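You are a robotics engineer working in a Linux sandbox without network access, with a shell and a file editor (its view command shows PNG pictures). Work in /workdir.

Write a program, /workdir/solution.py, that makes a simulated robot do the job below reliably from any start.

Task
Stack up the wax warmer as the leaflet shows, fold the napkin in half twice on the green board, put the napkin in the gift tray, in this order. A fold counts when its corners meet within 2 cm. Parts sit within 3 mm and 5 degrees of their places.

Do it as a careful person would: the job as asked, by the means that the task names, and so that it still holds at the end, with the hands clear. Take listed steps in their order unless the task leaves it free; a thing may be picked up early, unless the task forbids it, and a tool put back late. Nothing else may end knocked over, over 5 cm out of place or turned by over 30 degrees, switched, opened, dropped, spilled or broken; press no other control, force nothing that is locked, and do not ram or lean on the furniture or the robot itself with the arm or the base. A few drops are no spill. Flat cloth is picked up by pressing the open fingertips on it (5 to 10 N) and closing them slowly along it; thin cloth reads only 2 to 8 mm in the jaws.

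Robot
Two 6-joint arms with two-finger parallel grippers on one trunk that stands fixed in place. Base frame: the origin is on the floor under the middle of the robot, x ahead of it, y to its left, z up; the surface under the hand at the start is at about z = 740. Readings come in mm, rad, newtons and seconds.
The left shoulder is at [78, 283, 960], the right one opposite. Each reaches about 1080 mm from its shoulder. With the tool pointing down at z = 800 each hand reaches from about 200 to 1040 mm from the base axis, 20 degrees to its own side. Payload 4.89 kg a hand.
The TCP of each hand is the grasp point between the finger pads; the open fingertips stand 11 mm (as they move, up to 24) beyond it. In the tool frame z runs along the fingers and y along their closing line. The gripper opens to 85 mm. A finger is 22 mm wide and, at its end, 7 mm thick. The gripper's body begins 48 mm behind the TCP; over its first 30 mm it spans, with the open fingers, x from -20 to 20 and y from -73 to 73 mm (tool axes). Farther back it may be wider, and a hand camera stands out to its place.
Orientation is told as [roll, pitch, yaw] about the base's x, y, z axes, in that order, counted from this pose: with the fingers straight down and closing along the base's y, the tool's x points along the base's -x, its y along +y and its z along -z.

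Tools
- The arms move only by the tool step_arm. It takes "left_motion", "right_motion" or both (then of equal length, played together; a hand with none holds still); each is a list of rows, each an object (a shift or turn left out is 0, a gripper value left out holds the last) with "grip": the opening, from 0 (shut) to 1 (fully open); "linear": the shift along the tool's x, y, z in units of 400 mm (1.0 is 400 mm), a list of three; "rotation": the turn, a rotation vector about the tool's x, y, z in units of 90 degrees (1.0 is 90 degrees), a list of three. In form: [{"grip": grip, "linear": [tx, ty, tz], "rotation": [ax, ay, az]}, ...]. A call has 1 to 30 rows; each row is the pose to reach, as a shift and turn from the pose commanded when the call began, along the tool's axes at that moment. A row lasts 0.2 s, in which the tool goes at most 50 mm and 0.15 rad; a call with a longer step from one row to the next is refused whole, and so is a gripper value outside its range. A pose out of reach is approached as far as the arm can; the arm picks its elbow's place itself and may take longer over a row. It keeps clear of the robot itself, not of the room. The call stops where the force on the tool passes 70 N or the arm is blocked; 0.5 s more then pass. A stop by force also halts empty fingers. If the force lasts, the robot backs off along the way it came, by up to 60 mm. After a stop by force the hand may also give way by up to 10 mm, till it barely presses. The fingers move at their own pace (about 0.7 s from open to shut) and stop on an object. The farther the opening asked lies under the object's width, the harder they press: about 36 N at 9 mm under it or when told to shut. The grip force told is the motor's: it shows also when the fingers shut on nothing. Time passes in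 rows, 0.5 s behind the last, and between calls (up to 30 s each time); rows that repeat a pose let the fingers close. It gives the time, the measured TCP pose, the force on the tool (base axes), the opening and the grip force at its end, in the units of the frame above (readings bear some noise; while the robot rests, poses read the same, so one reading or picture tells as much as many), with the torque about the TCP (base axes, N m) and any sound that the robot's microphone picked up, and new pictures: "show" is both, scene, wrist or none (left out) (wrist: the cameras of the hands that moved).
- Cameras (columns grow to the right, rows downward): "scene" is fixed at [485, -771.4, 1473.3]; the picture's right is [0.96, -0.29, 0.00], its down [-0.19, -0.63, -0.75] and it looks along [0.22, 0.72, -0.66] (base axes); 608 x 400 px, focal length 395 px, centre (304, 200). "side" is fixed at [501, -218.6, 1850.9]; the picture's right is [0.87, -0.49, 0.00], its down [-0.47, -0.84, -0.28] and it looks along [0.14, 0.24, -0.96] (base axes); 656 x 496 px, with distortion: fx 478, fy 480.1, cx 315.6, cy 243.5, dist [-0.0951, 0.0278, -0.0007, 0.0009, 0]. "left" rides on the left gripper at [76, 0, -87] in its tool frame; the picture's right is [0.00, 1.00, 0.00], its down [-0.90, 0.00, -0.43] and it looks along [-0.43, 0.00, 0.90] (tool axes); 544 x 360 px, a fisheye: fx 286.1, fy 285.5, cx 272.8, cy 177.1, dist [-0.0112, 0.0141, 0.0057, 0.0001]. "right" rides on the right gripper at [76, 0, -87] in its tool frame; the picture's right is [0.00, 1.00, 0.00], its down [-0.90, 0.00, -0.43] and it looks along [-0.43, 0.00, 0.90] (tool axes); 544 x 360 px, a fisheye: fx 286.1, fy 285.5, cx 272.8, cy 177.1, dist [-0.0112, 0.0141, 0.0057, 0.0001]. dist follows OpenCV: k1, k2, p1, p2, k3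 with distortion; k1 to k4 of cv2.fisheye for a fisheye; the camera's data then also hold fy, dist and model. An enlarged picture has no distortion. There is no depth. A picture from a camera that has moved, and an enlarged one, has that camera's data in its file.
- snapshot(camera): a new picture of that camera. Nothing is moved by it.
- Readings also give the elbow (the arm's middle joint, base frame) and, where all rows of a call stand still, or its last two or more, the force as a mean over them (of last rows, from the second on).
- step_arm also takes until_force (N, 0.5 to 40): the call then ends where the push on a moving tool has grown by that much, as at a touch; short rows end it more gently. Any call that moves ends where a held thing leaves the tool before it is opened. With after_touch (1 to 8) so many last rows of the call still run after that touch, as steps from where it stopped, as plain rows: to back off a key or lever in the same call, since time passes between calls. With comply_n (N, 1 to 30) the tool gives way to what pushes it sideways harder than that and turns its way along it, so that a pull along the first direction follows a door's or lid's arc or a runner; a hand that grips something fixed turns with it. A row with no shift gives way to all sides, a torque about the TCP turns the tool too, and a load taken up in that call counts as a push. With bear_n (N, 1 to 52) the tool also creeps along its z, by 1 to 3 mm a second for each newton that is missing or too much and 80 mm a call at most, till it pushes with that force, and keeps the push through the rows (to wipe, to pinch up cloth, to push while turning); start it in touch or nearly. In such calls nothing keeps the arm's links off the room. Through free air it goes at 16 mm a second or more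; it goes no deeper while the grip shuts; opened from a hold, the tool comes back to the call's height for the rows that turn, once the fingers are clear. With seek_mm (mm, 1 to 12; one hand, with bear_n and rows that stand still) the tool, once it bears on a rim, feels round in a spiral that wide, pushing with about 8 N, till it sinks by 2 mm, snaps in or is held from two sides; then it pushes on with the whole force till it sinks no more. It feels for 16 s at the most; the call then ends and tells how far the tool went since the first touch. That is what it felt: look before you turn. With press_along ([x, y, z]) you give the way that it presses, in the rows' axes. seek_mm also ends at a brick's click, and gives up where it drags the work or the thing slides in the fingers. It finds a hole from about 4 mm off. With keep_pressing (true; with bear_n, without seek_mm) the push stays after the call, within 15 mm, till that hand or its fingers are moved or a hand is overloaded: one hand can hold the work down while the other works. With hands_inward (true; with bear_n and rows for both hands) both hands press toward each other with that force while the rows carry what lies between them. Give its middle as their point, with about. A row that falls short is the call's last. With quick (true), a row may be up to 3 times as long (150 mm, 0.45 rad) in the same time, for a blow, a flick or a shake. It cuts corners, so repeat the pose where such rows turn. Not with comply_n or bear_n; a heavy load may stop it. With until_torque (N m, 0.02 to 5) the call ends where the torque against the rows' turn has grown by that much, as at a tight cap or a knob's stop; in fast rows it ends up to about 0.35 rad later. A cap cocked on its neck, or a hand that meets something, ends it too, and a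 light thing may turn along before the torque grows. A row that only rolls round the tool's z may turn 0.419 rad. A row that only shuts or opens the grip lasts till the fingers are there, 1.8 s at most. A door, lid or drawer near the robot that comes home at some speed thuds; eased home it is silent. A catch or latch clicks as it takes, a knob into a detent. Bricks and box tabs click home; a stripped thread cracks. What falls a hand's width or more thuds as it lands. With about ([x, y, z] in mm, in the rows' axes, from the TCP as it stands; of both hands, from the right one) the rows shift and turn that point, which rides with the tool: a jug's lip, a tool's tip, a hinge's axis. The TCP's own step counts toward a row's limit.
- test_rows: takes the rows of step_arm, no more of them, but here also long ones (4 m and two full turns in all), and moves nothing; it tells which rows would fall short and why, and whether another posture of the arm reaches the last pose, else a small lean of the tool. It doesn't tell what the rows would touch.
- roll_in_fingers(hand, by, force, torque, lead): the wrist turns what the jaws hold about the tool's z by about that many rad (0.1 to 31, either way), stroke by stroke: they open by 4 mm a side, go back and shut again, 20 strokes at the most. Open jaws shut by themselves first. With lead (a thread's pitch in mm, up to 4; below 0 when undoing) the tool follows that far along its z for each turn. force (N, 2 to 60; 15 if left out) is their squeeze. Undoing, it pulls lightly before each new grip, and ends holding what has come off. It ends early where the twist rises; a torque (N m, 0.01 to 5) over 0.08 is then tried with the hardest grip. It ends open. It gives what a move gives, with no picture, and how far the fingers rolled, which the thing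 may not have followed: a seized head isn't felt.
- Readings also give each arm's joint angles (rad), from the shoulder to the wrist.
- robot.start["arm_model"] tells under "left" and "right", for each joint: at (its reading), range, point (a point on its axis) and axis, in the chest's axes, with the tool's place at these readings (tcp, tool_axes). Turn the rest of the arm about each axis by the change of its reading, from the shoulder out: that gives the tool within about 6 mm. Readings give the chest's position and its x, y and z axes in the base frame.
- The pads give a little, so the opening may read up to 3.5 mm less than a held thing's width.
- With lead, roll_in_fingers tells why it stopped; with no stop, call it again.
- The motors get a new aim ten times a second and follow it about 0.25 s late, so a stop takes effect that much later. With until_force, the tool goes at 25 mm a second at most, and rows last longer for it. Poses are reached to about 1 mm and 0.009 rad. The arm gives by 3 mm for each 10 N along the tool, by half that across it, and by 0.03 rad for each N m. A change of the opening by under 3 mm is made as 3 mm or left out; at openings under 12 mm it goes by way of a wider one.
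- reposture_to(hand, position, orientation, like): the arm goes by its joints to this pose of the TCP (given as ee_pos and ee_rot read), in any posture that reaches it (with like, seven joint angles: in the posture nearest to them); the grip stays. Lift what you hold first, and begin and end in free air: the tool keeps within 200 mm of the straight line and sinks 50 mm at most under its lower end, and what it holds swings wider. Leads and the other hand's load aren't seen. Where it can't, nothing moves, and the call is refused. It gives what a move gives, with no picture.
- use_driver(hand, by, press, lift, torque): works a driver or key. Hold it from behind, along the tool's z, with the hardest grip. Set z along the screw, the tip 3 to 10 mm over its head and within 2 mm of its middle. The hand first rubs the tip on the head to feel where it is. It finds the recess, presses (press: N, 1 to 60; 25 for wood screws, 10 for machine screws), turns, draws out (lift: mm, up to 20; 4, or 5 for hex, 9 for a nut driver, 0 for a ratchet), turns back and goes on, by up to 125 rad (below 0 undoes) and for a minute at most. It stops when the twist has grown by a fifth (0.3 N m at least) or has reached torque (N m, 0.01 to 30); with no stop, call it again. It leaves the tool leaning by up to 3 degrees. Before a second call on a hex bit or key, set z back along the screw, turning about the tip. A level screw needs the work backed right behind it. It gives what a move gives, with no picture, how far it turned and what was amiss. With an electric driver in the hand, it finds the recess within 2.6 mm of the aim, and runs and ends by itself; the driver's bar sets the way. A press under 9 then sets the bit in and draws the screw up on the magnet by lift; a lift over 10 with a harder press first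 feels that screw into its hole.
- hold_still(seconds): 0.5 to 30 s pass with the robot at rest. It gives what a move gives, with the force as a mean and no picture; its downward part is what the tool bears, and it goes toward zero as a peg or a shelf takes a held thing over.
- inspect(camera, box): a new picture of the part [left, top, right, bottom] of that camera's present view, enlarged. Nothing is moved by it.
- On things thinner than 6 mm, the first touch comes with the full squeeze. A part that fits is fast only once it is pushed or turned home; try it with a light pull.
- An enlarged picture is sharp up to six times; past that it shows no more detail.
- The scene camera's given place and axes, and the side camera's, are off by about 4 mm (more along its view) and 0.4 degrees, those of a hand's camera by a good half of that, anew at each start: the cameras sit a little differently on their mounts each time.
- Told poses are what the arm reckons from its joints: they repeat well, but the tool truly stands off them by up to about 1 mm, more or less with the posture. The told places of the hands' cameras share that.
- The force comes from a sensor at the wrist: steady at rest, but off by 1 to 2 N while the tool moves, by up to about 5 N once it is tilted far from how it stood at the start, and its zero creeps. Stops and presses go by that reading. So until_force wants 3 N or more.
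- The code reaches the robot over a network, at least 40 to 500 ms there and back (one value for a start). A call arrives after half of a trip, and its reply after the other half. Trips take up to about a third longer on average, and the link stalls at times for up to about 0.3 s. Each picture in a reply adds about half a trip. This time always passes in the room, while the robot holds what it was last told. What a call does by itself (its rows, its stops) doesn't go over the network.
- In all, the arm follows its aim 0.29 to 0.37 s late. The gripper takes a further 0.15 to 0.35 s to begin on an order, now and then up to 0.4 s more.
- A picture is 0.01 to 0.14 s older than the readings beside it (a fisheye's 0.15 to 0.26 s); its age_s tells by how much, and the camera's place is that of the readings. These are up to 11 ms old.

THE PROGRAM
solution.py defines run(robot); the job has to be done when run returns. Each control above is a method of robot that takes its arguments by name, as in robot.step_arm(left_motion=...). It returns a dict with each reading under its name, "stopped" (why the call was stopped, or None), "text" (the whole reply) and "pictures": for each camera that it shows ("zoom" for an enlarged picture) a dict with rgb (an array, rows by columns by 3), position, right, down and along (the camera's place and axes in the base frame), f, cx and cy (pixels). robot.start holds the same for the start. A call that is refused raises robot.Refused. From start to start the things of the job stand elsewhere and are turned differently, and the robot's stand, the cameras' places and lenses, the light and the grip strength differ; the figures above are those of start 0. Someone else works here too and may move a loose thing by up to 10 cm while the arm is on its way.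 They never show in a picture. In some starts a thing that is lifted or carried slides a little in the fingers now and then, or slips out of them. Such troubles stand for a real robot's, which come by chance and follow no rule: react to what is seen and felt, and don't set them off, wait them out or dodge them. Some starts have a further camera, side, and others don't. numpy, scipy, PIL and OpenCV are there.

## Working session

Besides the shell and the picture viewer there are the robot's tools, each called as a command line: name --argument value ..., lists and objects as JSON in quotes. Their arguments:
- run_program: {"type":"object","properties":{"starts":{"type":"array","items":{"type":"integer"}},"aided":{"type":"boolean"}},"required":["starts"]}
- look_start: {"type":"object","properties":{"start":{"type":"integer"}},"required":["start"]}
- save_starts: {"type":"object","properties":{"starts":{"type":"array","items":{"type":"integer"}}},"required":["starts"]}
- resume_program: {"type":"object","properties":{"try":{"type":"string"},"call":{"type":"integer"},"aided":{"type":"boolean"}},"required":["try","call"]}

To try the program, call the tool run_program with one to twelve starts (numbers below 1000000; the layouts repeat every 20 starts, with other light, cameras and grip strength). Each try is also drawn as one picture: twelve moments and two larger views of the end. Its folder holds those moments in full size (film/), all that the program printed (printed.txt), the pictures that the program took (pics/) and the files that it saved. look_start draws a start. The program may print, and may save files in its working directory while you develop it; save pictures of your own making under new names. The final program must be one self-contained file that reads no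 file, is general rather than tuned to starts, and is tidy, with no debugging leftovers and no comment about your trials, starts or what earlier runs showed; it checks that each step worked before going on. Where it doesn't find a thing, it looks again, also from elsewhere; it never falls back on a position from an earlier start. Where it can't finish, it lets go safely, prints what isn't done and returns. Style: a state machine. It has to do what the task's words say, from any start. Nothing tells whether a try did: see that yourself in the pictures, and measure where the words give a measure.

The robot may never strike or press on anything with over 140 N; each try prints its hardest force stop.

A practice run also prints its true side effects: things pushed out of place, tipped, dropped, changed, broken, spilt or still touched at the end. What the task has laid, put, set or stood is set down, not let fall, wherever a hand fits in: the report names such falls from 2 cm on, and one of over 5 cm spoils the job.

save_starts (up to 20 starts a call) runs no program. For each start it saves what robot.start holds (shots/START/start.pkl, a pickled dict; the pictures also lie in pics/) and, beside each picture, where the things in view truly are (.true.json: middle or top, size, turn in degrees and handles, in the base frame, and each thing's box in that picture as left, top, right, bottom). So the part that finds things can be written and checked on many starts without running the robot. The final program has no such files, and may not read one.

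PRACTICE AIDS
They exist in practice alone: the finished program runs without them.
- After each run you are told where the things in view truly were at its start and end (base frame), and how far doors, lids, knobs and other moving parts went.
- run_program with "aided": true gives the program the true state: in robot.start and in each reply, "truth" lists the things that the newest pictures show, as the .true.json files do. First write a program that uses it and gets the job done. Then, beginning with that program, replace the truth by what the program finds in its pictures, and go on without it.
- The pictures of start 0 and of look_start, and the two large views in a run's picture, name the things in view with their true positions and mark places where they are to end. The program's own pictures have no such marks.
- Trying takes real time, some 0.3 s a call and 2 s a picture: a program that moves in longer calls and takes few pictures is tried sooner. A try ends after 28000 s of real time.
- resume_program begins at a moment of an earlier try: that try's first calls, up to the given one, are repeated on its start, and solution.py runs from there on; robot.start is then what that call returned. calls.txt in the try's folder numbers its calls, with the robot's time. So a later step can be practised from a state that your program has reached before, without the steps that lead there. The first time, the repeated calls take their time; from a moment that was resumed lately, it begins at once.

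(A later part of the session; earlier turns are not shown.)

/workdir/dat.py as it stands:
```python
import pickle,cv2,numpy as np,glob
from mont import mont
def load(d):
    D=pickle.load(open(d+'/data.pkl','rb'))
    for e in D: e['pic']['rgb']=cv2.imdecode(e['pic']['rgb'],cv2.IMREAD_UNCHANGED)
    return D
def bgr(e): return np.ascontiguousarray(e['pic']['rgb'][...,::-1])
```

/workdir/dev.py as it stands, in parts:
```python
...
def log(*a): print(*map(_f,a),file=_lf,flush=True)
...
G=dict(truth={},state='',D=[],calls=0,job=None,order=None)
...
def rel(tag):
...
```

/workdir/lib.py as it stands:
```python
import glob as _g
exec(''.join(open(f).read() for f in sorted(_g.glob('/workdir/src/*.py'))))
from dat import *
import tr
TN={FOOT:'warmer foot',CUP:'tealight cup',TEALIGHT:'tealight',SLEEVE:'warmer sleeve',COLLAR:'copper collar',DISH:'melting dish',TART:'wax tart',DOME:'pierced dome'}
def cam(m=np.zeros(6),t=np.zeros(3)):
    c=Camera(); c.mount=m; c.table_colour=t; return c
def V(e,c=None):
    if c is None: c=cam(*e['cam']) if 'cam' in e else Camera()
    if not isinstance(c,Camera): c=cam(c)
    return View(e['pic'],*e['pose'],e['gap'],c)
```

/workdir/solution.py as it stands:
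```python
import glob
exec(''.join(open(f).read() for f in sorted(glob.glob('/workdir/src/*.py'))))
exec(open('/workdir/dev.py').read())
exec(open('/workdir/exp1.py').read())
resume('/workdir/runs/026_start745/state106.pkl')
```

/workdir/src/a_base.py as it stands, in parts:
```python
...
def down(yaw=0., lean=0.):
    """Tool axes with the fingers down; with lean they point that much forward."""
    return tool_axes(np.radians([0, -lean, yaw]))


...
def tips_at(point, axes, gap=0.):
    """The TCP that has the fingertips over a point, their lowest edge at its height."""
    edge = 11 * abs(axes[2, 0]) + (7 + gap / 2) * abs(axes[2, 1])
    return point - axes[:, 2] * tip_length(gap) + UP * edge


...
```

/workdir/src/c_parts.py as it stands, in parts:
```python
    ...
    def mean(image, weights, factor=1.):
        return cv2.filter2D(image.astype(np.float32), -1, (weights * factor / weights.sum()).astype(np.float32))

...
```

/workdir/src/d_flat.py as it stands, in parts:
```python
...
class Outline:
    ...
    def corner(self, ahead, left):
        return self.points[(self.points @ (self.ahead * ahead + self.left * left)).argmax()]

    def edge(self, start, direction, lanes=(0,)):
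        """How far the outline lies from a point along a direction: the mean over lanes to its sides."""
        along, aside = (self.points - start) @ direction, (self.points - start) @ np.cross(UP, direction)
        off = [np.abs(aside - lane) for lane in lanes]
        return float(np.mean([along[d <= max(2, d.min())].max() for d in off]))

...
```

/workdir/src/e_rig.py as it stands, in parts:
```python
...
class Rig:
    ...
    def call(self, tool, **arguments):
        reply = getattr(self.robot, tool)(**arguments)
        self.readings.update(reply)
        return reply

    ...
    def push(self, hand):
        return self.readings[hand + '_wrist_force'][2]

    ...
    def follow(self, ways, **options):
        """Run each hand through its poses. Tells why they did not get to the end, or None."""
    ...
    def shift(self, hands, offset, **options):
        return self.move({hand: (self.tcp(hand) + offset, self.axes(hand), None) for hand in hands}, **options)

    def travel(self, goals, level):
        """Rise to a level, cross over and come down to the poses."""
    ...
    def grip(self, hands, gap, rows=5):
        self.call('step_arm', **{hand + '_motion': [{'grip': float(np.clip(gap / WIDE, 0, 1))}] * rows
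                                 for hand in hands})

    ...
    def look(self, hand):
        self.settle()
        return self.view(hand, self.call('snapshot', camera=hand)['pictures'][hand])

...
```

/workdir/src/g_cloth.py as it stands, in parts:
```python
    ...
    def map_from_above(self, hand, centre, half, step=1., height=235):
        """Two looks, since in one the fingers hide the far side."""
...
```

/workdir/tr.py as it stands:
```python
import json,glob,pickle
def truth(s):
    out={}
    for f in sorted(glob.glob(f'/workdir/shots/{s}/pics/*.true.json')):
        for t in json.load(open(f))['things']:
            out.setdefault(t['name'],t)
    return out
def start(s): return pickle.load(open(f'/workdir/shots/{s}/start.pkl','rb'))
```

View /workdir/view/a.png

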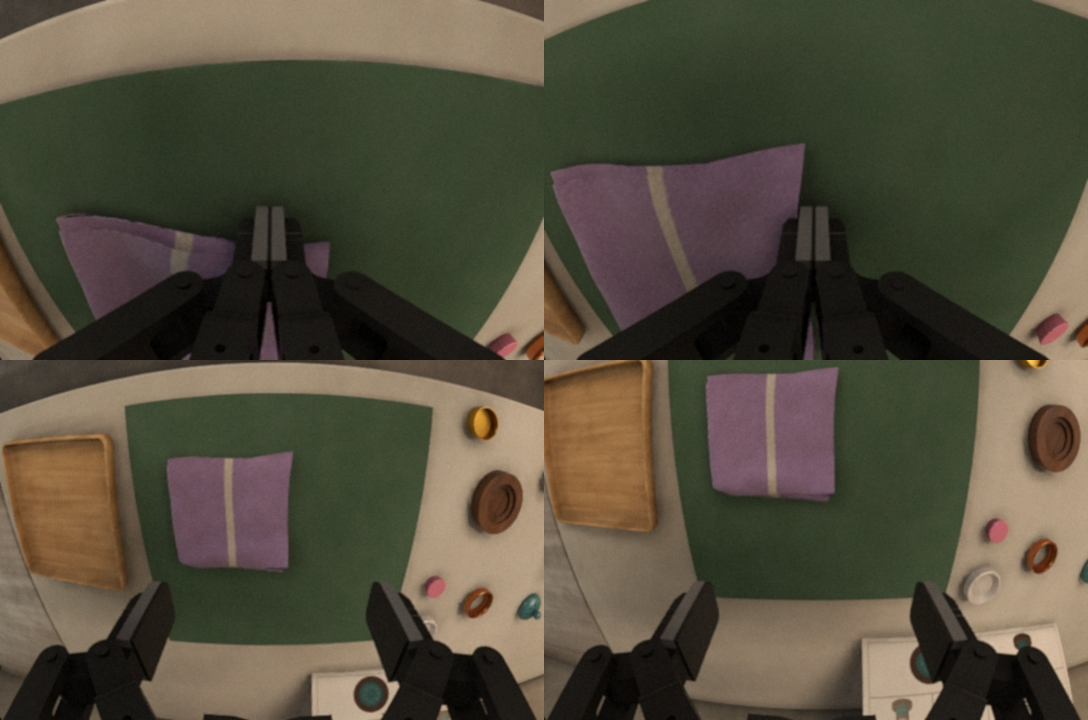

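```bash
cd /workdir && python3 - <<'E'
from lib import *
for r in ('026_start745','026_start740'):
    D=load('runs/'+r)
    for e in D:
        if e['tag'] in('see_napkin','check_tray'): t=e['truth']['napkin']; print(e['tag'],t['top_z'],t['corners'])
E
python3 -c "import mujoco" 2>&1 | tail -1; python3 -c "import numba" 2>&1 | tail -1; which gcc cc g++ clang
cat > exp1.py <<'E'
def peek(s,tag):
    s.rig.call('snapshot',camera='scene'); rel(tag); t=G['truth']['napkin']; log('      top',t['top_z'],t['corners'])
def dab(s,hand,point,slide,yaw,low=2,tag=''):
    rig=s.rig; axes=down(yaw); log('DAB',tag)
    rig.travel({hand:(tips_at(point+UP*35,axes),axes,0)},s.table+70)
    rig.follow({hand:[(tips_at(point+slide*k+UP*(35+(low-35)*k),axes),axes,None) for k in np.r_[np.linspace(0,1,12),1,1]]})
    peek(s,'held')
    rig.shift([hand],UP*40,step=5)
    peek(s,'free')
def to_tray(s):
    n=s.shape; v=at(n.corner(1,-1),s.table+4); w=at(n.corner(-1,-1),s.table+4)
    s.rig.travel({'left':(v+UP*150,down(),0)},s.safe_level); s.rig.grip(['left'],0)
    s.rig.go({'left':(v+(30,90,80),down(),0)}); s.rig.look('left')
    s.rig.go({'left':(v+(-60,-40,80),down(),0)}); s.rig.look('left')
    dab(s,'left',v-n.ahead*11+n.left*8,0*UP,n.yaw,tag='vertex')
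    dab(s,'left',v-n.ahead*11+n.left*22,-n.left*22,n.yaw,tag='vertex roll')
    dab(s,'left',w+n.ahead*15+n.left*8,0*UP,n.yaw,tag='near')
    dab(s,'left',v-n.ahead*11+n.left*70,0*UP,n.yaw,tag='crease1')
    s.rig.grip(['left'],WIDE)
    s.map_from_above('left',at(s.napkin,s.board[2]+2),260); rel('end')
    return None
Job.to_tray=to_tray
E
```

```text
see_napkin 747.0 [[771.0, 6.0, 745.0], [488.0, 18.0, 745.0], [481.0, -263.0, 745.0], [764.0, -275.0, 745.0]]
see_napkin 747.0 [[771.0, 6.0, 745.0], [488.0, 18.0, 745.0], [481.0, -263.0, 745.0], [764.0, -275.0, 745.0]]
see_napkin 757.0 [[643.0, -274.0, 754.0], [645.0, 5.0, 751.0], [504.0, 14.0, 745.0], [505.0, -270.0, 746.0]]
see_napkin 757.0 [[643.0, -274.0, 754.0], [645.0, 5.0, 751.0], [504.0, 14.0, 745.0], [505.0, -270.0, 746.0]]
see_napkin 769.0 [[691.0, -112.0, 745.0], [541.0, -94.0, 745.0], [541.0, -234.0, 756.0], [666.0, -234.0, 766.0]]
see_napkin 769.0 [[691.0, -112.0, 745.0], [541.0, -94.0, 745.0], [541.0, -234.0, 756.0], [666.0, -234.0, 766.0]]
check_tray 771.0 [[691.0, -363.0, 746.0], [538.0, -346.0, 746.0], [532.0, -477.0, 753.0], [658.0, -488.0, 765.0]]
check_tray 771.0 [[691.0, -363.0, 746.0], [538.0, -346.0, 746.0], [532.0, -477.0, 753.0], [658.0, -488.0, 765.0]]
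see_napkin 746.0 [[826.0, -229.0, 745.0], [819.0, 52.0, 745.0], [536.0, 50.0, 745.0], [542.0, -231.0, 745.0]]
see_napkin 746.0 [[826.0, -229.0, 745.0], [819.0, 52.0, 745.0], [536.0, 50.0, 745.0], [542.0, -231.0, 745.0]]
see_napkin 757.0 [[698.0, 53.0, 750.0], [558.0, 63.0, 745.0], [555.0, -221.0, 746.0], [694.0, -227.0, 753.0]]
see_napkin 757.0 [[698.0, 53.0, 750.0], [558.0, 63.0, 745.0], [555.0, -221.0, 746.0], [694.0, -227.0, 753.0]]
see_napkin 766.0 [[781.0, -206.0, 759.0], [788.0, -78.0, 745.0], [637.0, -68.0, 746.0], [640.0, -205.0, 756.0]]
see_napkin 766.0 [[781.0, -206.0, 759.0], [788.0, -78.0, 745.0], [637.0, -68.0, 746.0], [640.0, -205.0, 756.0]]
check_tray 768.0 [[780.0, -447.0, 758.0], [785.0, -316.0, 748.0], [632.0, -313.0, 747.0], [641.0, -450.0, 755.0]]
check_tray 768.0 [[780.0, -447.0, 758.0], [785.0, -316.0, 748.0], [632.0, -313.0, 747.0], [641.0, -450.0, 755.0]]
ModuleNotFoundError: No module named 'numba'which: no gcc in (/usr/local/sbin:/usr/local/bin:/usr/sbin:/usr/bin:/sbin:/bin)
which: no cc in (/usr/local/sbin:/usr/local/bin:/usr/sbin:/usr/bin:/sbin:/bin)
which: no g++ in (/usr/local/sbin:/usr/local/bin:/usr/sbin:/usr/bin:/sbin:/bin)
which: no clang in (/usr/local/sbin:/usr/local/bin:/usr/sbin:/usr/bin:/sbin:/bin)
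```

resume_program --try "026_start745" --call 106 --aided true

```text
start 745: the program ran to its end; ended at 293 s after 51 calls; force stops 0; side effects: none; picture: runs/029_start745/film.png
truly, at the start (base frame, mm): warmer foot middle [593.0, 191.0, 750.0], turned -23.0 degrees; tealight cup middle [488.0, 136.0, 749.0], turned 76.0 degrees; tealight middle [547.0, 314.0, 756.0], turned 45.0 degrees; warmer sleeve middle [652.0, 431.0, 775.0], turned 28.0 degrees; copper collar middle [773.0, 224.0, 749.0], turned -44.0 degrees; melting dish middle [819.0, 115.0, 750.0], turned -3.0 degrees; wax tart middle [730.0, 115.0, 748.0], turned -89.0 degrees; pierced dome middle [810.0, 401.0, 760.0], turned -162.0 degrees; napkin middle [630.0, -131.0, 744.0], its own corners [[488.0, 18.0, 745.0], [481.0, -263.0, 745.0], [764.0, -275.0, 745.0], [771.0, 6.0, 745.0]], 100% lying open; green board top [660.0, -120.0, 744.0], turned -90.0 degrees; gift tray top [609.0, -428.0, 745.0], turned -96.0 degrees; gift tray middle [609.0, -428.0, 751.0], turned -96.0 degrees; wax tablet middle [655.0, 620.0, 789.0], turned -82.0 degrees; folded class t-shirt middle [702.0, 627.0, 771.0], turned -89.0 degrees; folded class t-shirt middle [694.0, 619.0, 750.0], turned -91.0 degrees
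truly, at the end (base frame, mm): warmer foot middle [593.0, 191.0, 750.0], turned -23.0 degrees; tealight cup middle [488.0, 136.0, 749.0], turned 76.0 degrees; tealight middle [547.0, 314.0, 756.0], turned 45.0 degrees; warmer sleeve middle [652.0, 431.0, 775.0], turned 28.0 degrees; copper collar middle [773.0, 224.0, 749.0], turned -44.0 degrees; melting dish middle [819.0, 115.0, 750.0], turned -3.0 degrees; wax tart middle [730.0, 115.0, 748.0], turned -89.0 degrees; pierced dome middle [810.0, 401.0, 760.0], turned -162.0 degrees; napkin middle [615.0, -172.0, 748.0], its own corners [[549.0, -99.0, 747.0], [550.0, -106.0, 745.0], [559.0, -98.0, 745.0], [558.0, -99.0, 746.0]], 26% lying open; green board top [660.0, -120.0, 744.0], turned -90.0 degrees; gift tray top [609.0, -428.0, 745.0], turned -96.0 degrees; gift tray middle [609.0, -428.0, 751.0], turned -96.0 degrees; wax tablet middle [655.0, 620.0, 789.0], turned -82.0 degrees; folded class t-shirt middle [702.0, 627.0, 771.0], turned -89.0 degrees; folded class t-shirt middle [694.0, 619.0, 750.0], turned -91.0 degrees
Done: stack the wax warmer
Done: fold the napkin twice
NOT DONE: put the napkin in the gift tray
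```

```bash
cd /workdir && cat runs/029_start745/log.txt | cut -c1-160; python3 - <<'E'
from lib import *
D=load('runs/029_start745')
es=D[-4:]
cv2.imwrite('view/a.png',np.vstack([np.hstack([bgr(e) for e in es[i:i+2]]) for i in (0,2)]))
E
```

```text
see_napkin #0 t215 c1000
   outline napkin (612.5,-168.3,746.0) (151.8,145.7) -2.14
REL see (-7,2) (11,-2) (2,-10) max 18
DAB vertex
REL held (-7,1) (9,-1) (0,-9) max 16
      top 768.00 [[691.0, -111.0, 745.0], [543.0, -96.0, 746.0], [542.0, -236.0, 755.0], [664.0, -233.0, 744.0]]
REL free (-7,1) (9,-1) (0,-9) max 16
      top 766.00 [[691.0, -110.0, 745.0], [543.0, -96.0, 745.0], [542.0, -235.0, 755.0], [667.0, -235.0, 757.0]]
DAB vertex roll
REL held (-7,0) (1,1) (-8,-7) max 12
      top 772.00 [[691.0, -110.0, 745.0], [551.0, -99.0, 747.0], [542.0, -237.0, 752.0], [665.0, -242.0, 744.0]]
REL free (-7,0) (1,1) (-8,-7) max 12
      top 771.00 [[691.0, -110.0, 745.0], [551.0, -99.0, 747.0], [541.0, -237.0, 752.0], [667.0, -241.0, 750.0]]
DAB near
REL held (-7,0) (1,1) (-8,-7) max 12
      top 771.00 [[691.0, -110.0, 745.0], [551.0, -99.0, 747.0], [541.0, -237.0, 746.0], [667.0, -241.0, 750.0]]
REL free (-7,0) (1,1) (-8,-7) max 12
      top 771.00 [[691.0, -110.0, 745.0], [551.0, -99.0, 747.0], [541.0, -237.0, 751.0], [667.0, -241.0, 750.0]]
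DAB crease1
REL held (-9,1) (0,1) (-8,-7) max 11
      top 769.00 [[691.0, -110.0, 745.0], [549.0, -98.0, 747.0], [541.0, -237.0, 751.0], [668.0, -240.0, 752.0]]
REL free (-9,0) (1,1) (-8,-7) max 12
      top 770.00 [[691.0, -110.0, 745.0], [549.0, -99.0, 747.0], [541.0, -237.0, 751.0], [668.0, -241.0, 752.0]]
REL end (-9,0) (1,1) (-8,-7) max 12
END ['stack the wax warmer', 'fold the napkin twice'] 293.10 cpu 0.90
```

View /workdir/view/a.png

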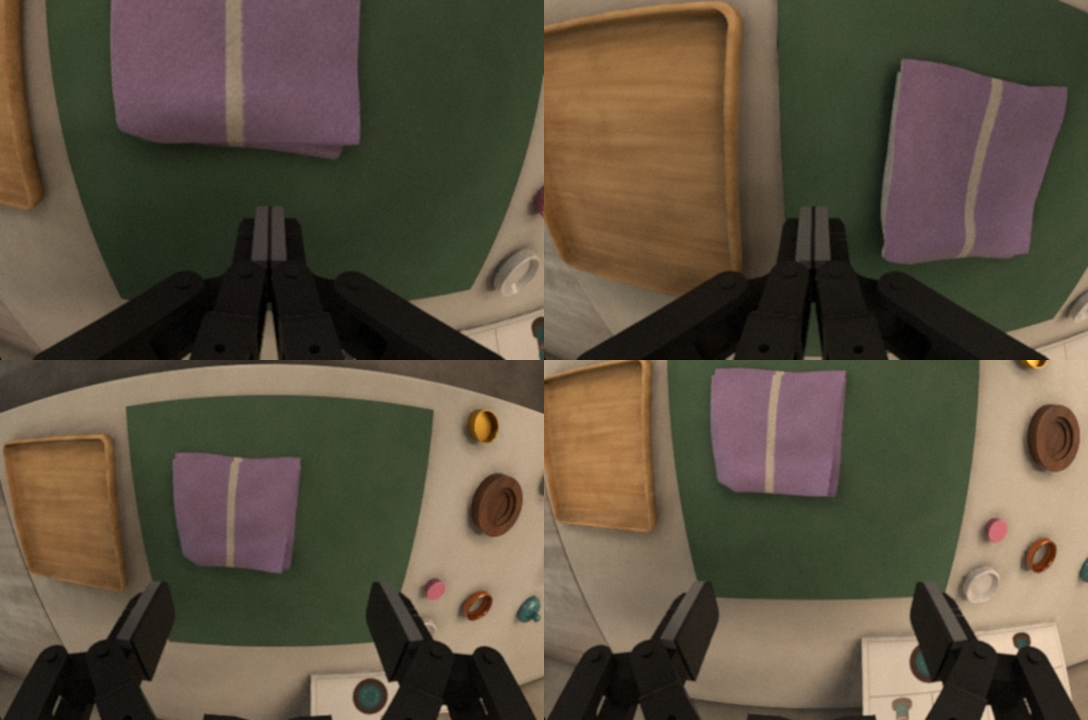

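```bash
cd /workdir && cat > exp1.py <<'E'
def peek(s,tag):
    s.rig.call('snapshot',camera='scene'); rel(tag); t=G['truth']['napkin']; log('      top',t['top_z'],t['corners'])
def dab(s,pts,slide,yaw,top=35,low=2,tag='',flat=0*UP):
    rig=s.rig; axes=down(yaw); log('DAB',tag)
    rig.travel({h:(tips_at(p+UP*top,axes),axes,0) for h,p in pts.items()},s.table+70)
    rig.follow({h:[(tips_at(p+slide*k+UP*(top+(low-top)*k),axes),axes,None) for k in np.linspace(0,1,10)]+[(tips_at(p+slide+flat*k+UP*low,axes),axes,None) for k in (.25,.5,.75,1,1,1)] for h,p in pts.items()})
    rig.shift(list(pts),UP*40,step=5)
    peek(s,'free')
_sf=Job.second_fold
def second_fold(s):
    n=s.shape; P={h:at(n.centre+n.ahead*n.edge(n.centre,n.ahead,(-70,0,70))+n.left*SIDE[h]*100,s.table+4) for h in HANDS}
    log('P',*P.values())
    s.rig.travel({h:(P[h]+UP*150,down(),0) for h in HANDS},s.safe_level); s.rig.grip(HANDS,0)
    dab(s,{h:p-n.ahead*30 for h,p in P.items()},n.ahead*12,n.yaw,16,4,tag='a')
    dab(s,{h:p-n.ahead*30 for h,p in P.items()},n.ahead*20,n.yaw,16,2.5,tag='b')
    Job.second_fold=_sf
    return s.see_napkin
Job.second_fold=second_fold
_tt=Job.to_tray
def to_tray(s):
    n=s.shape; v=at(n.corner(1,-1),s.table+4); log('V',v)
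    s.rig.travel({'left':(v+UP*150,down(),0)},s.safe_level); s.rig.grip(['left'],0)
    dab(s,{'left':v-n.ahead*11+n.left*22},-n.left*22,n.yaw,tag='vertex roll')
    Job.to_tray=_tt
    return s.see_napkin
Job.to_tray=to_tray
E
sed -i 's/state106/state79/' solution.py
```

```text
(no output)
```

resume_program --try "026_start745" --call 79 --aided true

```text
start 745: the program ran to its end; ended at 344 s after 102 calls; force stops 0; side effects: none; picture: runs/030_start745/film.png
truly, at the start (base frame, mm): warmer foot middle [593.0, 191.0, 750.0], turned -23.0 degrees; tealight cup middle [488.0, 136.0, 749.0], turned 76.0 degrees; tealight middle [547.0, 314.0, 756.0], turned 45.0 degrees; warmer sleeve middle [652.0, 431.0, 775.0], turned 28.0 degrees; copper collar middle [773.0, 224.0, 749.0], turned -44.0 degrees; melting dish middle [819.0, 115.0, 750.0], turned -3.0 degrees; wax tart middle [730.0, 115.0, 748.0], turned -89.0 degrees; pierced dome middle [810.0, 401.0, 760.0], turned -162.0 degrees; napkin middle [630.0, -131.0, 744.0], its own corners [[488.0, 18.0, 745.0], [481.0, -263.0, 745.0], [764.0, -275.0, 745.0], [771.0, 6.0, 745.0]], 100% lying open; green board top [660.0, -120.0, 744.0], turned -90.0 degrees; gift tray top [609.0, -428.0, 745.0], turned -96.0 degrees; gift tray middle [609.0, -428.0, 751.0], turned -96.0 degrees; wax tablet middle [655.0, 620.0, 789.0], turned -82.0 degrees; folded class t-shirt middle [702.0, 627.0, 771.0], turned -89.0 degrees; folded class t-shirt middle [694.0, 619.0, 750.0], turned -91.0 degrees
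truly, at the end (base frame, mm): warmer foot middle [593.0, 191.0, 750.0], turned -23.0 degrees; tealight cup middle [488.0, 136.0, 749.0], turned 76.0 degrees; tealight middle [547.0, 314.0, 756.0], turned 45.0 degrees; warmer sleeve middle [652.0, 431.0, 775.0], turned 28.0 degrees; copper collar middle [773.0, 224.0, 749.0], turned -44.0 degrees; melting dish middle [819.0, 115.0, 750.0], turned -3.0 degrees; wax tart middle [730.0, 115.0, 748.0], turned -89.0 degrees; pierced dome middle [810.0, 401.0, 760.0], turned -162.0 degrees; napkin middle [609.0, -417.0, 749.0], its own corners [[541.0, -345.0, 747.0], [546.0, -349.0, 746.0], [560.0, -338.0, 746.0], [554.0, -339.0, 746.0]], 28% lying open; green board top [660.0, -120.0, 744.0], turned -90.0 degrees; gift tray top [609.0, -428.0, 745.0], turned -96.0 degrees; gift tray middle [609.0, -428.0, 751.0], turned -96.0 degrees; wax tablet middle [655.0, 620.0, 789.0], turned -82.0 degrees; folded class t-shirt middle [702.0, 627.0, 771.0], turned -89.0 degrees; folded class t-shirt middle [694.0, 619.0, 750.0], turned -91.0 degrees
Done: stack the wax warmer
Done: fold the napkin twice
Done: put the napkin in the gift tray
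```

```bash
cd /workdir && cat runs/030_start745/log.txt | cut -c1-160
```

```text
see_napkin #0 t147 c1000
   outline napkin (571.2,-131.0,746.0) (148.6,292.6) 0.23
F1 (-5,4) (0,3)
P (639.9,-30.7,744.0) (640.7,-230.7,744.0)
DAB a
F1 (-6,4) (0,3)
      top 757.00 [[644.0, -273.0, 754.0], [645.0, 5.0, 751.0], [504.0, 14.0, 745.0], [505.0, -270.0, 746.0]]
DAB b
F1 (-6,4) (0,3)
      top 757.00 [[647.0, -272.0, 750.0], [645.0, 5.0, 751.0], [503.0, 14.0, 745.0], [506.0, -271.0, 746.0]]
see_napkin #1 t188 c1022
   outline napkin (571.3,-129.0,746.0) (150.0,289.1) 0.43
F1 (-6,4) (0,3)
second_fold #1 t201 c1031
GAP 4.80 5.20
see_napkin #2 t256 c1050
   outline napkin (613.8,-168.0,746.0) (153.3,145.0) -0.86
REL see (-10,-1) (12,-1) (-2,-13) max 22
V (669.2,-239.8,744.0)
DAB vertex roll
REL free (-10,-2) (6,1) (-8,-10) max 18
      top 771.00 [[690.0, -112.0, 745.0], [547.0, -99.0, 747.0], [539.0, -235.0, 748.0], [663.0, -244.0, 753.0]]
see_napkin #0 t279 c1065
   outline napkin (612.7,-174.4,746.0) (145.7,150.4) -4.76
REL see (-10,-2) (6,1) (-8,-10) max 18
to_tray #1 t289 c1073
   outline tray (608.5,-428.4,760.0) (219.6,199.8) -5.95
GAP 5.50
check_tray #0 t327 c1091
   outline napkin (606.7,-419.5,750.0) (149.4,149.7) -6.34
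   outline tray (611.1,-428.3,750.0) (226.0,206.4) -6.03
REL che (-13,-6) (6,1) (-8,-10) max 20
END ['stack the wax warmer', 'fold the napkin twice', 'put the napkin in the gift tray'] 343.70 cpu 2.28
```

```bash
cd /workdir && cat > sim.py <<'E'
import numpy as np, scipy.sparse as sp, copy
from scipy.spatial.transform import Rotation as Ro
N=21; H=14.15; g=9810.
def rot(ax,d): return Ro.from_rotvec(np.array(ax,float)*np.radians(d)).as_matrix()
class Cloth:
    def __init__(s,diag=0,kb=1500.,ks=5e5,mu=.6):
        I=np.arange(N*N).reshape(N,N); s.I=I   # I[i,j]: i along x, j along y
        s.X=np.array([[(i-10)*H,(j-10)*H,0] for i in range(N) for j in range(N)],float); s.V=0*s.X
        T=[]
        for i in range(N-1):
            for j in range(N-1):
                a,b,c,d=I[i,j],I[i+1,j],I[i+1,j+1],I[i,j+1]
                dg=diag if diag<2 else (i+j+diag)%2
                T+=[(a,b,c),(a,c,d)] if dg==0 else [(a,b,d),(b,c,d)]
        E={}
        for t in T:
            for k in range(3): E.setdefault(tuple(sorted((t[k],t[(k+1)%3]))),[]).append(t[(k+2)%3])
        e=np.array(list(E)); s.D=sp.csr_matrix((np.tile([1.,-1],len(e)),(np.repeat(np.arange(len(e)),2),e.ravel()))); s.Dt=s.D.T.tocsr()
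        s.L=np.linalg.norm(s.D@s.X,axis=1); X=s.X
        cot=lambda o,p,q:((X[p]-X[o])@(X[q]-X[o]))/np.linalg.norm(np.cross(X[p]-X[o],X[q]-X[o]))
        Q=np.zeros((N*N,N*N))
        for (a,b),o in E.items():
            if len(o)<2: continue
            c01,c02,c03,c04=cot(a,b,o[0]),cot(a,b,o[1]),cot(b,a,o[0]),cot(b,a,o[1])
            K=np.array([c03+c04,c01+c02,-(c01+c03),-(c02+c04)]); v=[a,b,*o]; Q[np.ix_(v,v)]+=np.outer(K,K)
        s.Q=sp.csr_matrix(Q*kb); s.ks=ks; s.mu=mu; s.T=np.array(T); s.pins={}
    def run(s,T,drive=None,dt=8e-4,ext=None):
        n=int(T/dt); X,V=s.X,s.V; P=None
        for k in range(n):
            d=s.D@X; l=np.sqrt((d*d).sum(1)); u=d/l[:,None]; f=s.ks*(l-s.L)+60*((s.D@V)*u).sum(1)
            A=-(s.Dt@(u*f[:,None]))-s.Q@(X+.004*V)-4*V; A[:,2]-=g
            if ext: ext(s,A,(k+1)/n)
            V+=A*dt
            need=np.maximum(-X[:,2]/dt-V[:,2],0); V[:,2]+=need
            vt=np.hypot(V[:,0],V[:,1])+1e-9; V[:,:2]*=np.maximum(1-s.mu*need/vt,0)[:,None]
            if drive:
                ids,p=drive((k+1)/n); V[ids]=(p-X[ids])/dt
            X+=V*dt
    def rel(s):
        I=s.I; C=s.X[[I[20,20],I[0,20],I[20,0],I[0,0]],:2]; D=np.linalg.norm(C[:,None]-C[None],axis=2); f=lambda v:str(tuple(int(round(x)) for x in v)).replace(' ','')
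        if D.max()<100: return ' '.join(f(c-C[0]) for c in C[1:])+' max %d'%round(D.max())+' top %d vertex %s'%(s.X[:,2].max(),f(s.X[I[10,10]]-s.X[I[20,20]]))
        return 'F1 '+f(C[1]-C[0])+f(C[3]-C[2])+' top %.1f apex %s'%(s.X[:,2].max(),f(s.X[I[10,20]]-s.X[I[0,20]]))
class Hand:
    def __init__(h,ids,local,p): h.ids,h.local,h.p,h.R=np.array(ids),np.array(local,float),np.array(p,float),np.eye(3)
def move(s,hands,T,goals):
    """goals: list of (p,R)"""
    st=[(h.p.copy(),h.R.copy(),Ro.from_matrix(R@h.R.T).as_rotvec()) for h,(p,R) in zip(hands,goals)]; ids=np.concatenate([h.ids for h in hands])
    ks=np.linspace(0,1,13); W=np.array([np.vstack([p0+(p-p0)*k+h.local@(Ro.from_rotvec(w*k).as_matrix()@R0).T for h,(p0,R0,w),(p,R) in zip(hands,st,goals)]) for k in ks])
    def drive(k): i=min(int(k*12),11); f=k*12-i; return ids,W[i]*(1-f)+W[i+1]*f
    s.run(T,drive)
    for h,(p,R) in zip(hands,goals): h.p,h.R=np.array(p,float),R
def pinch(s,hands,T=.5):
    ids=np.concatenate([h.ids for h in hands]); A=s.X[ids].copy(); B=np.vstack([h.p+h.local for h in hands])
    def drive(k):
        P=A+(B-A)*(1-np.cos(k*np.pi/2)); P[:,2]=A[:,2]+(B-A)[:,2]*np.sin(k*np.pi/2); return ids,P
    s.run(T,drive)
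def lay(s,hands,run,tilts,last=6,hold=False):
    run=np.array(run,float); ax=np.cross([0,0,1],run/np.linalg.norm(run)); P=[h.p.copy() for h in hands]; Z=np.array([0,0,1.]); Rs=[rot(ax,t) for t in tilts]
    move(s,hands,1,[(p+Z*143,np.eye(3)) for p in P]); move(s,hands,.6,[(p+Z*141,R) for p,R in zip(P,Rs)])
    move(s,hands,.8,[(p+run*.4+Z*102,R) for p,R in zip(P,Rs)]); move(s,hands,1.3,[(p+run+Z*last,R) for p,R in zip(P,Rs)])
    if not hold: s.run(.8)
def fold1(s,tilt=30,last=7,hold=False):
    hands=[Hand([s.I[10+a,j] for a in(-1,0,1) for j in js],[(a*1.,(j-np.mean(js))*H,14.1*(a==0)) for a in(-1,0,1) for j in js],(0,(np.mean(js)-10)*H,0)) for js in((1,2),(18,19))]
    pinch(s,hands); lay(s,hands,(150,0,0),(tilt,tilt),last,hold); return hands
def fold2(s,tn=30,tf=30,last=10,hold=False,far=(9,10,11),near=(1,2,18,19),run=190):
    hands=[]
    for iis in(near,far):
        ids=[s.I[i,10+a] for a in(-1,0,1) for i in iis]; x=np.array([s.X[s.I[10,10],0]-abs(i-10)*H if iis is far else s.X[s.I[i,10],0] for a in(-1,0,1) for i in iis]); y=s.X[s.I[iis[0],10],1]
        hands.append(Hand(ids,np.c_[x-x.mean(),np.repeat([-1.,0,1],len(iis)),np.repeat([0,14.1,0],len(iis))],(x.mean(),y,0)))
    pinch(s,hands); lay(s,hands,(0,-run,0),(tn,tf),last,hold); return hands
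if __name__=='__main__':
    import time
    for kb in (300,1000,3000):
        t=time.time(); s=Cloth(0,kb); fold1(s); print(kb,s.rel()); fold2(s); print('   ',s.rel(),time.time()-t)
E
timeout 500 python3 sim.py
```

```text
300 F1 (1,2)(-1,2) top 0.0 apex (141,-1,0)
    (0,0) (0,0) (0,0) max 0 top 0 vertex (141,-143,0) 2.353994607925415
1000 F1 (1,1)(-1,2) top 0.0 apex (141,-1,0)
    (0,0) (0,0) (0,0) max 0 top 0 vertex (141,-142,0) 2.378021001815796
3000 F1 (0,1)(-1,1) top 0.0 apex (141,-1,0)
    (0,0) (0,0) (0,0) max 0 top 0 vertex (141,-142,0) 2.440120220184326
```

```bash
cd /workdir && cat > s1.py <<'E'
from sim import *
for kb in (5000,7000,10000,14000):
  for dg in (0,1):
    s=Cloth(dg,kb); fold1(s); print(kb,dg,s.rel(),end=' | '); fold2(s); print(s.rel())
E
timeout 500 python3 s1.py
```

```text
5000 0 F1 (110,111)(140,109) top 27.9 apex (-27,-44,27) | F1 (148,-75)(149,-152) top 41.0 apex (-68,7,24)
5000 1 F1 (141,-115)(87,-82) top 32.3 apex (-23,36,1) | F1 (13,271)(84,214) top 48.4 apex (-4,-131,0)
numpy/_core/_methods.py:51: RuntimeWarning: overflow encountered in reduce
  return umr_sum(a, axis, dtype, out, keepdims, initial, where)
/workdir/sim.py:31: RuntimeWarning: invalid value encountered in multiply
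  A=-(s.Dt@(u*f[:,None]))-s.Q@(X+.004*V)-4*V; A[:,2]-=g
/workdir/sim.py:30: RuntimeWarning: overflow encountered in multiply
  d=s.D@X; l=np.sqrt((d*d).sum(1)); u=d/l[:,None]; f=s.ks*(l-s.L)+60*((s.D@V)*u).sum(1)
Traceback (most recent call last):
  File "/workdir/s1.py", line 4, in <module>
    s=Cloth(dg,kb); fold1(s); print(kb,dg,s.rel(),end=' | '); fold2(s); print(s.rel())
                                          ~~~~~^^
  File "/workdir/sim.py", line 42, in rel
    return 'F1 '+f(C[1]-C[0])+f(C[3]-C[2])+' top %.1f apex %s'%(s.X[:,2].max(),f(s.X[I[10,20]]-s.X[I[0,20]]))
                 ~^^^^^^^^^^^
  File "/workdir/sim.py", line 40, in <lambda>
    I=s.I; C=s.X[[I[20,20],I[0,20],I[20,0],I[0,0]],:2]; D=np.linalg.norm(C[:,None]-C[None],axis=2); f=lambda v:str(tuple(int(round(x)) for x in v)).replace(' ','')
                                                                                                                   ~~~~~^^^^^^^^^^^^^^^^^^^^^^^^^^
  File "/workdir/sim.py", line 40, in <genexpr>
    I=s.I; C=s.X[[I[20,20],I[0,20],I[20,0],I[0,0]],:2]; D=np.linalg.norm(C[:,None]-C[None],axis=2); f=lambda v:str(tuple(int(round(x)) for x in v)).replace(' ','')
                                                                                                                             ~~~~~^^^
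ValueError: cannot convert float NaN to integer
```

```bash
cd /workdir && sed -i 's/X+.004\*V/X+.0004*V/; s/dt=8e-4/dt=5e-4/' sim.py && cat > s1.py <<'E'
from sim import *
for kb in (5000,8000,12000,18000):
  for dg in (0,1):
    s=Cloth(dg,kb); fold1(s); print(kb,dg,s.rel(),end=' | '); fold2(s); print(s.rel())
E
timeout 500 python3 s1.py 2>&1 | tail -12
```

```text
5000 0 F1 (0,1)(0,0) top 0.0 apex (141,-1,0) | (0,0) (0,0) (0,0) max 0 top 0 vertex (141,-142,0)
5000 1 F1 (0,0)(0,-1) top 0.0 apex (141,0,0) | (0,0) (0,0) (0,0) max 0 top 0 vertex (142,-141,0)
8000 0 F1 (0,0)(0,0) top 0.0 apex (141,0,0) | (0,0) (0,0) (0,0) max 0 top 0 vertex (141,-142,0)
8000 1 F1 (0,0)(0,0) top 0.0 apex (141,0,0) | (0,0) (0,0) (0,0) max 1 top 0 vertex (142,-140,0)
12000 0 F1 (0,-1)(0,-1) top 0.0 apex (141,0,0) | (-2,1) (-2,1) (-3,2) max 3 top 32 vertex (135,-137,15)
12000 1 F1 (0,1)(0,1) top 0.0 apex (141,-1,0) | (2,-2) (0,1) (0,1) max 3 top 33 vertex (138,-137,15)
18000 0 F1 (-16,-24)(29,-22) top 31.7 apex (132,21,28) | (13,2) (0,0) (4,0) max 13 top 43 vertex (154,-117,17)
18000 1 F1 (29,22)(-16,24) top 31.7 apex (111,-21,3) | (-8,0) (-8,2) (-8,-1) max 8 top 40 vertex (103,-157,18)
```

```bash
cd /workdir && python3 - <<'E'
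s=open('sim.py').read()
s=s.replace("mu=.6):","mu=.6,k2=0.,kd=0.,kf=0.):")
s=s.replace("        s.Q=sp","""        def inc(e): return sp.csr_matrix((np.tile([1.,-1],len(e)),(np.repeat(np.arange(len(e)),2),np.ravel(e))),shape=(len(e),N*N))
        e2=[(I[i,j],I[i+2,j]) for i in range(N-2) for j in range(N)]+[(I[j,i],I[j,i+2]) for i in range(N-2) for j in range(N)]
        s.F=np.array([(a,b,*o) for (a,b),o in E.items() if len(o)==2]); s.kd=kd
        if kf: e2=s.F[:,2:]
        s.D2=inc(e2); s.D2t=s.D2.T.tocsr(); s.L2=np.linalg.norm(s.D2@X,axis=1); s.k2=k2+kf
        s.S=sp.csr_matrix((np.ones(s.F.size),(s.F.T.ravel(),np.arange(s.F.size))),shape=(N*N,s.F.size))
        s.Q=sp""")
s=s.replace("            if ext:","""            if s.k2:
                d=s.D2@X; l=np.sqrt((d*d).sum(1))+1e-6; A-=s.D2t@(d*(s.k2*(l-s.L2)/l)[:,None])
            if s.kd:
                if k%3==0:
                    x3,x4,x1,x2=(X[s.F[:,c]] for c in range(4)); e=x4-x3; le=np.linalg.norm(e,axis=1)[:,None]
                    n1=np.cross(x1-x3,x1-x4); n2=np.cross(x2-x4,x2-x3); a1=(n1*n1).sum(1)[:,None]; a2=(n2*n2).sum(1)[:,None]
                    th=np.arctan2((np.cross(n1,n2)*e).sum(1)/le[:,0],(n1*n2).sum(1))[:,None]; n1/=a1; n2/=a2; dt_=lambda p:(p*e).sum(1)[:,None]/le
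                    m=s.kd*th*le*le/(np.sqrt(a1)+np.sqrt(a2))*2
                    Fb=s.S@np.vstack([m*(dt_(x1-x4)*n1+dt_(x2-x4)*n2),-m*(dt_(x1-x3)*n1+dt_(x2-x3)*n2),m*le*n1,m*le*n2])
                A+=Fb
            if ext:""")
open('sim.py','w').write(s)
E
cat > s1.py <<'E'
from sim import *
for kw in [dict(k2=k) for k in (500,1000,2000)]+[dict(kf=k) for k in (500,1000,2000)]+[dict(kd=k) for k in (3e4,6e4,1.2e5)]:
  for dg in (0,1):
    s=Cloth(dg,200,**kw); fold1(s); print(kw,dg,s.rel(),end=' | '); fold2(s); print(s.rel())
E
timeout 570 python3 s1.py 2>&1 | tail -22 | cut -c1-200
```

```text
{'k2': 500} 0 F1 (1,1)(-2,2) top 0.0 apex (141,-1,0) | (0,0) (0,0) (0,0) max 1 top 2 vertex (141,-142,0)
{'k2': 500} 1 F1 (-2,-2)(1,-1) top 0.0 apex (142,0,0) | (0,0) (0,0) (0,0) max 0 top 2 vertex (142,-141,0)
{'k2': 1000} 0 F1 (-1,2)(-4,2) top 12.4 apex (138,-1,10) | (-2,0) (-1,-1) (0,0) max 2 top 7 vertex (141,-141,4)
{'k2': 1000} 1 F1 (-4,-2)(-1,-2) top 12.4 apex (138,0,12) | (1,0) (0,-1) (0,-1) max 2 top 10 vertex (143,-139,4)
{'k2': 2000} 0 F1 (-1,1)(-5,2) top 14.7 apex (136,-1,12) | (3,1) (5,1) (1,-1) max 5 top 16 vertex (142,-138,10)
{'k2': 2000} 1 F1 (-5,-2)(-1,-1) top 14.7 apex (137,1,13) | (-2,-1) (-2,-1) (-2,-1) max 3 top 15 vertex (141,-138,10)
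{'kf': 500} 0 F1 (1,2)(-1,2) top 0.0 apex (141,-1,0) | (0,0) (0,0) (0,0) max 0 top 0 vertex (141,-143,0)
{'kf': 500} 1 F1 (-1,-2)(1,-2) top 0.0 apex (142,0,0) | (0,0) (0,0) (0,0) max 0 top 0 vertex (143,-140,0)
{'kf': 1000} 0 F1 (1,1)(-1,1) top 0.0 apex (141,-1,0) | (0,0) (0,0) (0,0) max 0 top 0 vertex (141,-142,0)
{'kf': 1000} 1 F1 (-1,-1)(1,-1) top 0.0 apex (142,0,0) | (0,0) (0,0) (0,0) max 0 top 0 vertex (142,-141,0)
{'kf': 2000} 0 F1 (1,1)(-1,1) top 0.0 apex (141,-1,0) | (0,1) (1,-1) (1,1) max 2 top 0 vertex (141,-142,0)
{'kf': 2000} 1 F1 (-1,-1)(1,-1) top 0.0 apex (142,0,0) | (0,-1) (1,0) (1,-1) max 2 top 0 vertex (142,-141,0)
{'kd': 30000.0} 0 F1 (1,1)(-1,1) top 0.7 apex (141,-1,0) | (0,0) (0,0) (0,0) max 0 top 1 vertex (141,-142,0)
{'kd': 30000.0} 1 F1 (-1,-1)(1,-1) top 0.7 apex (142,0,0) | (0,0) (0,0) (0,0) max 0 top 1 vertex (142,-140,0)
{'kd': 60000.0} 0 F1 (0,1)(-1,1) top 1.5 apex (141,-1,0) | (0,0) (0,0) (0,0) max 0 top 2 vertex (141,-142,0)
{'kd': 60000.0} 1 F1 (-1,-1)(0,-1) top 1.5 apex (142,0,0) | (0,0) (0,0) (0,0) max 1 top 2 vertex (142,-141,0)
{'kd': 120000.0} 0 F1 (0,1)(-1,2) top 2.3 apex (141,-1,2) | (0,1) (0,0) (0,0) max 1 top 6 vertex (141,-142,5)
{'kd': 120000.0} 1 F1 (-1,-2)(0,-1) top 2.3 apex (142,0,0) | (0,-1) (0,-1) (0,-1) max 1 top 6 vertex (142,-141,3)
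```

```bash
cd /workdir && python3 - <<'E'
import json,glob,numpy as np
for d in sorted(glob.glob('shots/*'),key=lambda p:int(p.split('/')[-1]))[:20]:
    for f in glob.glob(d+'/pics/*scene*.true.json')+glob.glob(d+'/*scene*.true.json'):
        J=json.load(open(f)); J=J if isinstance(J,list) else J.get('things',J)
        for t in J:
            if t['name']=='napkin':
                C=np.array(t['own_corners'])[:,:2]; e=C[1]-C[0]; e2=C[3]-C[0]
                print(d.split('/')[-1],t['centre'][:2],round(np.degrees(np.arctan2(e[1],e[0]))),round(np.linalg.norm(e)),round(np.linalg.norm(e2)),end=' | ')
E
echo; grep GAP runs/026_start74*/log.txt runs/025*/log.txt | cut -c1-70 | head -24
```

```text
0 [685.0, -92.0] -89 281 283 | 1 [730.0, 75.0] -89 281 283 | 2 [749.0, -82.0] -84 281 283 | 3 [693.0, 104.0] -88 281 283 | 4 [735.0, -79.0] -92 281 283 | 5 [630.0, -131.0] -91 281 283 | 6 [736.0, 24.0] -88 281 283 | 7 [780.0, -79.0] -87 280 283 | 8 [699.0, 84.0] -96 282 283 | 9 [762.0, 63.0] -93 281 284 | 10 [598.0, -9.0] -90 282 283 | 11 [732.0, 6.0] -91 282 283 | 12 [704.0, 66.0] -88 282 283 | 13 [736.0, -41.0] -91 281 283 | 14 [694.0, -66.0] -89 281 283 | 15 [764.0, 6.0] -94 282 283 | 16 [702.0, 68.0] -93 282 284 | 17 [769.0, -88.0] -96 281 283 | 18 [784.0, -141.0] -89 282 284 | 19 [655.0, -36.0] -83 281 284 | 
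runs/026_start740/log.txt:GAP 2.00 2.00
runs/026_start740/log.txt:GAP 2.40 2.80
runs/026_start740/log.txt:GAP 2.80
runs/026_start745/log.txt:GAP 1.90 1.90
runs/026_start745/log.txt:GAP 5.50 5.20
runs/026_start745/log.txt:GAP 1.90
runs/025_start641/log.txt:GAP1 [2.0, 2.0]
runs/025_start641/log.txt:GAP2 right [4.0, 4.0]
runs/025_start641/log.txt:GAP2 right [4.0, 4.0]
runs/025_start641/log.txt:GAP3 5.2
runs/025_start642/log.txt:GAP1 [1.9, 1.9]
runs/025_start642/log.txt:GAP2 right [4.9, 4.3]
runs/025_start642/log.txt:GAP2 right [4.3, 2.4]
runs/025_start642/log.txt:GAP3 0.0
runs/025_start665/log.txt:GAP1 [2.1, 2.1]
runs/025_start665/log.txt:GAP2 right [5.3, 2.1]
runs/025_start665/log.txt:GAP2 right [2.8, 2.1]
runs/025_start667/log.txt:GAP1 [4.2, 1.9]
runs/025_start667/log.txt:GAP2 right [4.9, 2.7]
runs/025_start667/log.txt:GAP2 right [4.6, 2.7]
runs/025_start667/log.txt:GAP3 6.1
runs/025_start686/log.txt:GAP1 [2.0, 2.0]
runs/025_start686/log.txt:GAP2 right [5.9, 2.6]
runs/025_start686/log.txt:GAP2 right [2.6, 2.6]
```

```bash
cd /workdir && cat > exp1.py <<'E'
def peek(s,tag):
    s.rig.call('snapshot',camera='scene'); t=G['truth']['napkin']; rel(tag+' '+str([int(x) for x in t['own_corners'][1][:2]])+' top%d'%t['top_z'])
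def drag(s,pts,slide,yaw,low=None,tag=''):
    rig=s.rig; axes=down(yaw)
    rig.travel({h:(tips_at(p+UP*30,axes),axes,0) for h,p in pts.items()},s.table+60)
    rig.go({h:(tips_at(p+UP*(low or 6),axes),axes,0) for h,p in pts.items()},step=6,dwell=2)
    if low is None:
        idle={h:rig.push(h) for h in pts}
        for _ in range(8):
            todo=[h for h in pts if rig.push(h)-idle[h]<1.2]
            if not todo: break
            rig.shift(todo,-UP*1.,dwell=2)
        log('   press',*[x for h in pts for x in (rig.tcp(h)[2]-24-pts[h][2],rig.push(h)-idle[h])])
    rig.shift(list(pts),slide,step=2,dwell=2)
    peek(s,tag+' held')
    rig.shift(list(pts),UP*30,step=6)
    peek(s,tag+' free')
def to_tray(s):
    n=s.shape; c=at(n.corner(-1,1),s.table+4); P=lambda a,b:{'left':c+n.ahead*a-n.left*b}
    s.rig.travel({'left':(c+UP*150,down(),0)},s.safe_level); s.rig.grip(['left'],0)
    drag(s,P(40,25),n.ahead*8,n.yaw,tag='D corner +x')
    drag(s,P(115,25),n.ahead*8,n.yaw,tag='C crease1 +x')
    drag(s,P(115,105),-n.left*8,n.yaw,tag='A vertex -y')
    drag(s,P(25,105),-n.left*8,n.yaw,tag='B near -y')
    drag(s,P(120,125),-n.left*8,n.yaw,low=8,tag='A2 vertex light -y')
    drag(s,P(25,125),-n.left*8,n.yaw,low=6,tag='B2 near light -y')
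    s.rig.grip(['left'],WIDE)
    s.map_from_above('left',at(s.napkin,s.board[2]+2),260); rel('end')
    return None
Job.to_tray=to_tray
E
sed -i 's#026_start745/state79#026_start740/state106#' solution.py
```

```text
(no output)
```

resume_program --try "026_start740" --call 106 --aided true

```text
start 740: the program ran to its end; ended at 298 s after 78 calls; force stops 0; side effects: none; picture: runs/031_start740/film.png
truly, at the start (base frame, mm): warmer foot middle [702.0, 433.0, 750.0], turned 111.0 degrees; tealight cup middle [564.0, 177.0, 749.0], turned 138.0 degrees; tealight middle [778.0, 253.0, 756.0], turned -109.0 degrees; warmer sleeve middle [638.0, 257.0, 775.0], turned 92.0 degrees; copper collar middle [695.0, 149.0, 749.0], turned 168.0 degrees; melting dish middle [902.0, 403.0, 750.0], turned 56.0 degrees; wax tart middle [555.0, 357.0, 748.0], turned -51.0 degrees; pierced dome middle [906.0, 193.0, 760.0], turned -110.0 degrees; napkin middle [685.0, -92.0, 744.0], its own corners [[536.0, 50.0, 745.0], [542.0, -231.0, 745.0], [826.0, -229.0, 745.0], [819.0, 52.0, 745.0]], 100% lying open; green board top [710.0, -70.0, 744.0], turned -90.0 degrees; gift tray top [711.0, -386.0, 745.0], turned -88.0 degrees; wax tablet middle [705.0, 670.0, 789.0], turned -82.0 degrees; gift tray middle [711.0, -386.0, 751.0], turned -88.0 degrees
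truly, at the end (base frame, mm): warmer foot middle [703.0, 433.0, 750.0], turned 111.0 degrees; tealight cup middle [564.0, 177.0, 749.0], turned 138.0 degrees; tealight middle [778.0, 253.0, 756.0], turned -109.0 degrees; warmer sleeve middle [638.0, 257.0, 775.0], turned 92.0 degrees; copper collar middle [695.0, 149.0, 749.0], turned 168.0 degrees; melting dish middle [902.0, 403.0, 750.0], turned 56.0 degrees; wax tart middle [555.0, 357.0, 748.0], turned -51.0 degrees; pierced dome middle [906.0, 193.0, 760.0], turned -110.0 degrees; napkin middle [721.0, -150.0, 747.0], its own corners [[648.0, -77.0, 746.0], [659.0, -86.0, 745.0], [668.0, -78.0, 745.0], [661.0, -74.0, 746.0]], 28% lying open; green board top [710.0, -70.0, 744.0], turned -90.0 degrees; gift tray top [711.0, -386.0, 745.0], turned -88.0 degrees; gift tray middle [711.0, -386.0, 751.0], turned -88.0 degrees; wax tablet middle [705.0, 670.0, 789.0], turned -82.0 degrees; folded class t-shirt middle [752.0, 677.0, 771.0], turned -89.0 degrees; folded class t-shirt middle [744.0, 669.0, 750.0], turned -91.0 degrees
Done: stack the wax warmer
Done: fold the napkin twice
NOT DONE: put the napkin in the gift tray
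```

```bash
cd /workdir && cat runs/031_start740/log.txt | cut -c1-160
```

```text
see_napkin #0 t195 c1000
   outline napkin (713.0,-140.6,745.4) (151.0,146.0) 0.00
REL see (-11,-2) (7,-5) (-1,-14) max 18
   press 3.00 1.80
REL D corner +x held [654, -80] top767 (-11,-1) (7,-4) (-2,-13) max 18
REL D corner +x free [654, -79] top767 (-11,-2) (7,-5) (-2,-14) max 18
   press 3.70 1.20
REL C crease1 +x held [661, -74] top763 (-11,-1) (6,-5) (-3,-13) max 17
REL C crease1 +x free [661, -74] top765 (-12,-1) (6,-5) (-3,-13) max 18
   press 2.40 2.40
REL A vertex -y held [663, -79] top766 (-11,-1) (7,-5) (-3,-13) max 18
REL A vertex -y free [663, -79] top766 (-11,0) (7,-5) (-3,-13) max 19
   press 3.10 2.00
REL B near -y held [659, -86] top766 (-12,-2) (6,-5) (-3,-13) max 18
REL B near -y free [659, -86] top766 (-12,-1) (6,-5) (-3,-13) max 18
   SHORT left (749.9,-192.7,799.3) (758.5,-193.6,799.4)
REL A2 vertex light -y held [659, -86] top766 (-12,-1) (6,-5) (-3,-13) max 18
REL A2 vertex light -y free [659, -86] top766 (-12,-1) (6,-5) (-3,-13) max 18
REL B2 near light -y held [659, -86] top765 (-14,-3) (7,-4) (-2,-12) max 21
REL B2 near light -y free [659, -86] top765 (-13,-3) (7,-4) (-2,-12) max 20
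REL end (-13,-3) (7,-4) (-2,-12) max 20
END ['stack the wax warmer', 'fold the napkin twice'] 298.10 cpu 1.33
```

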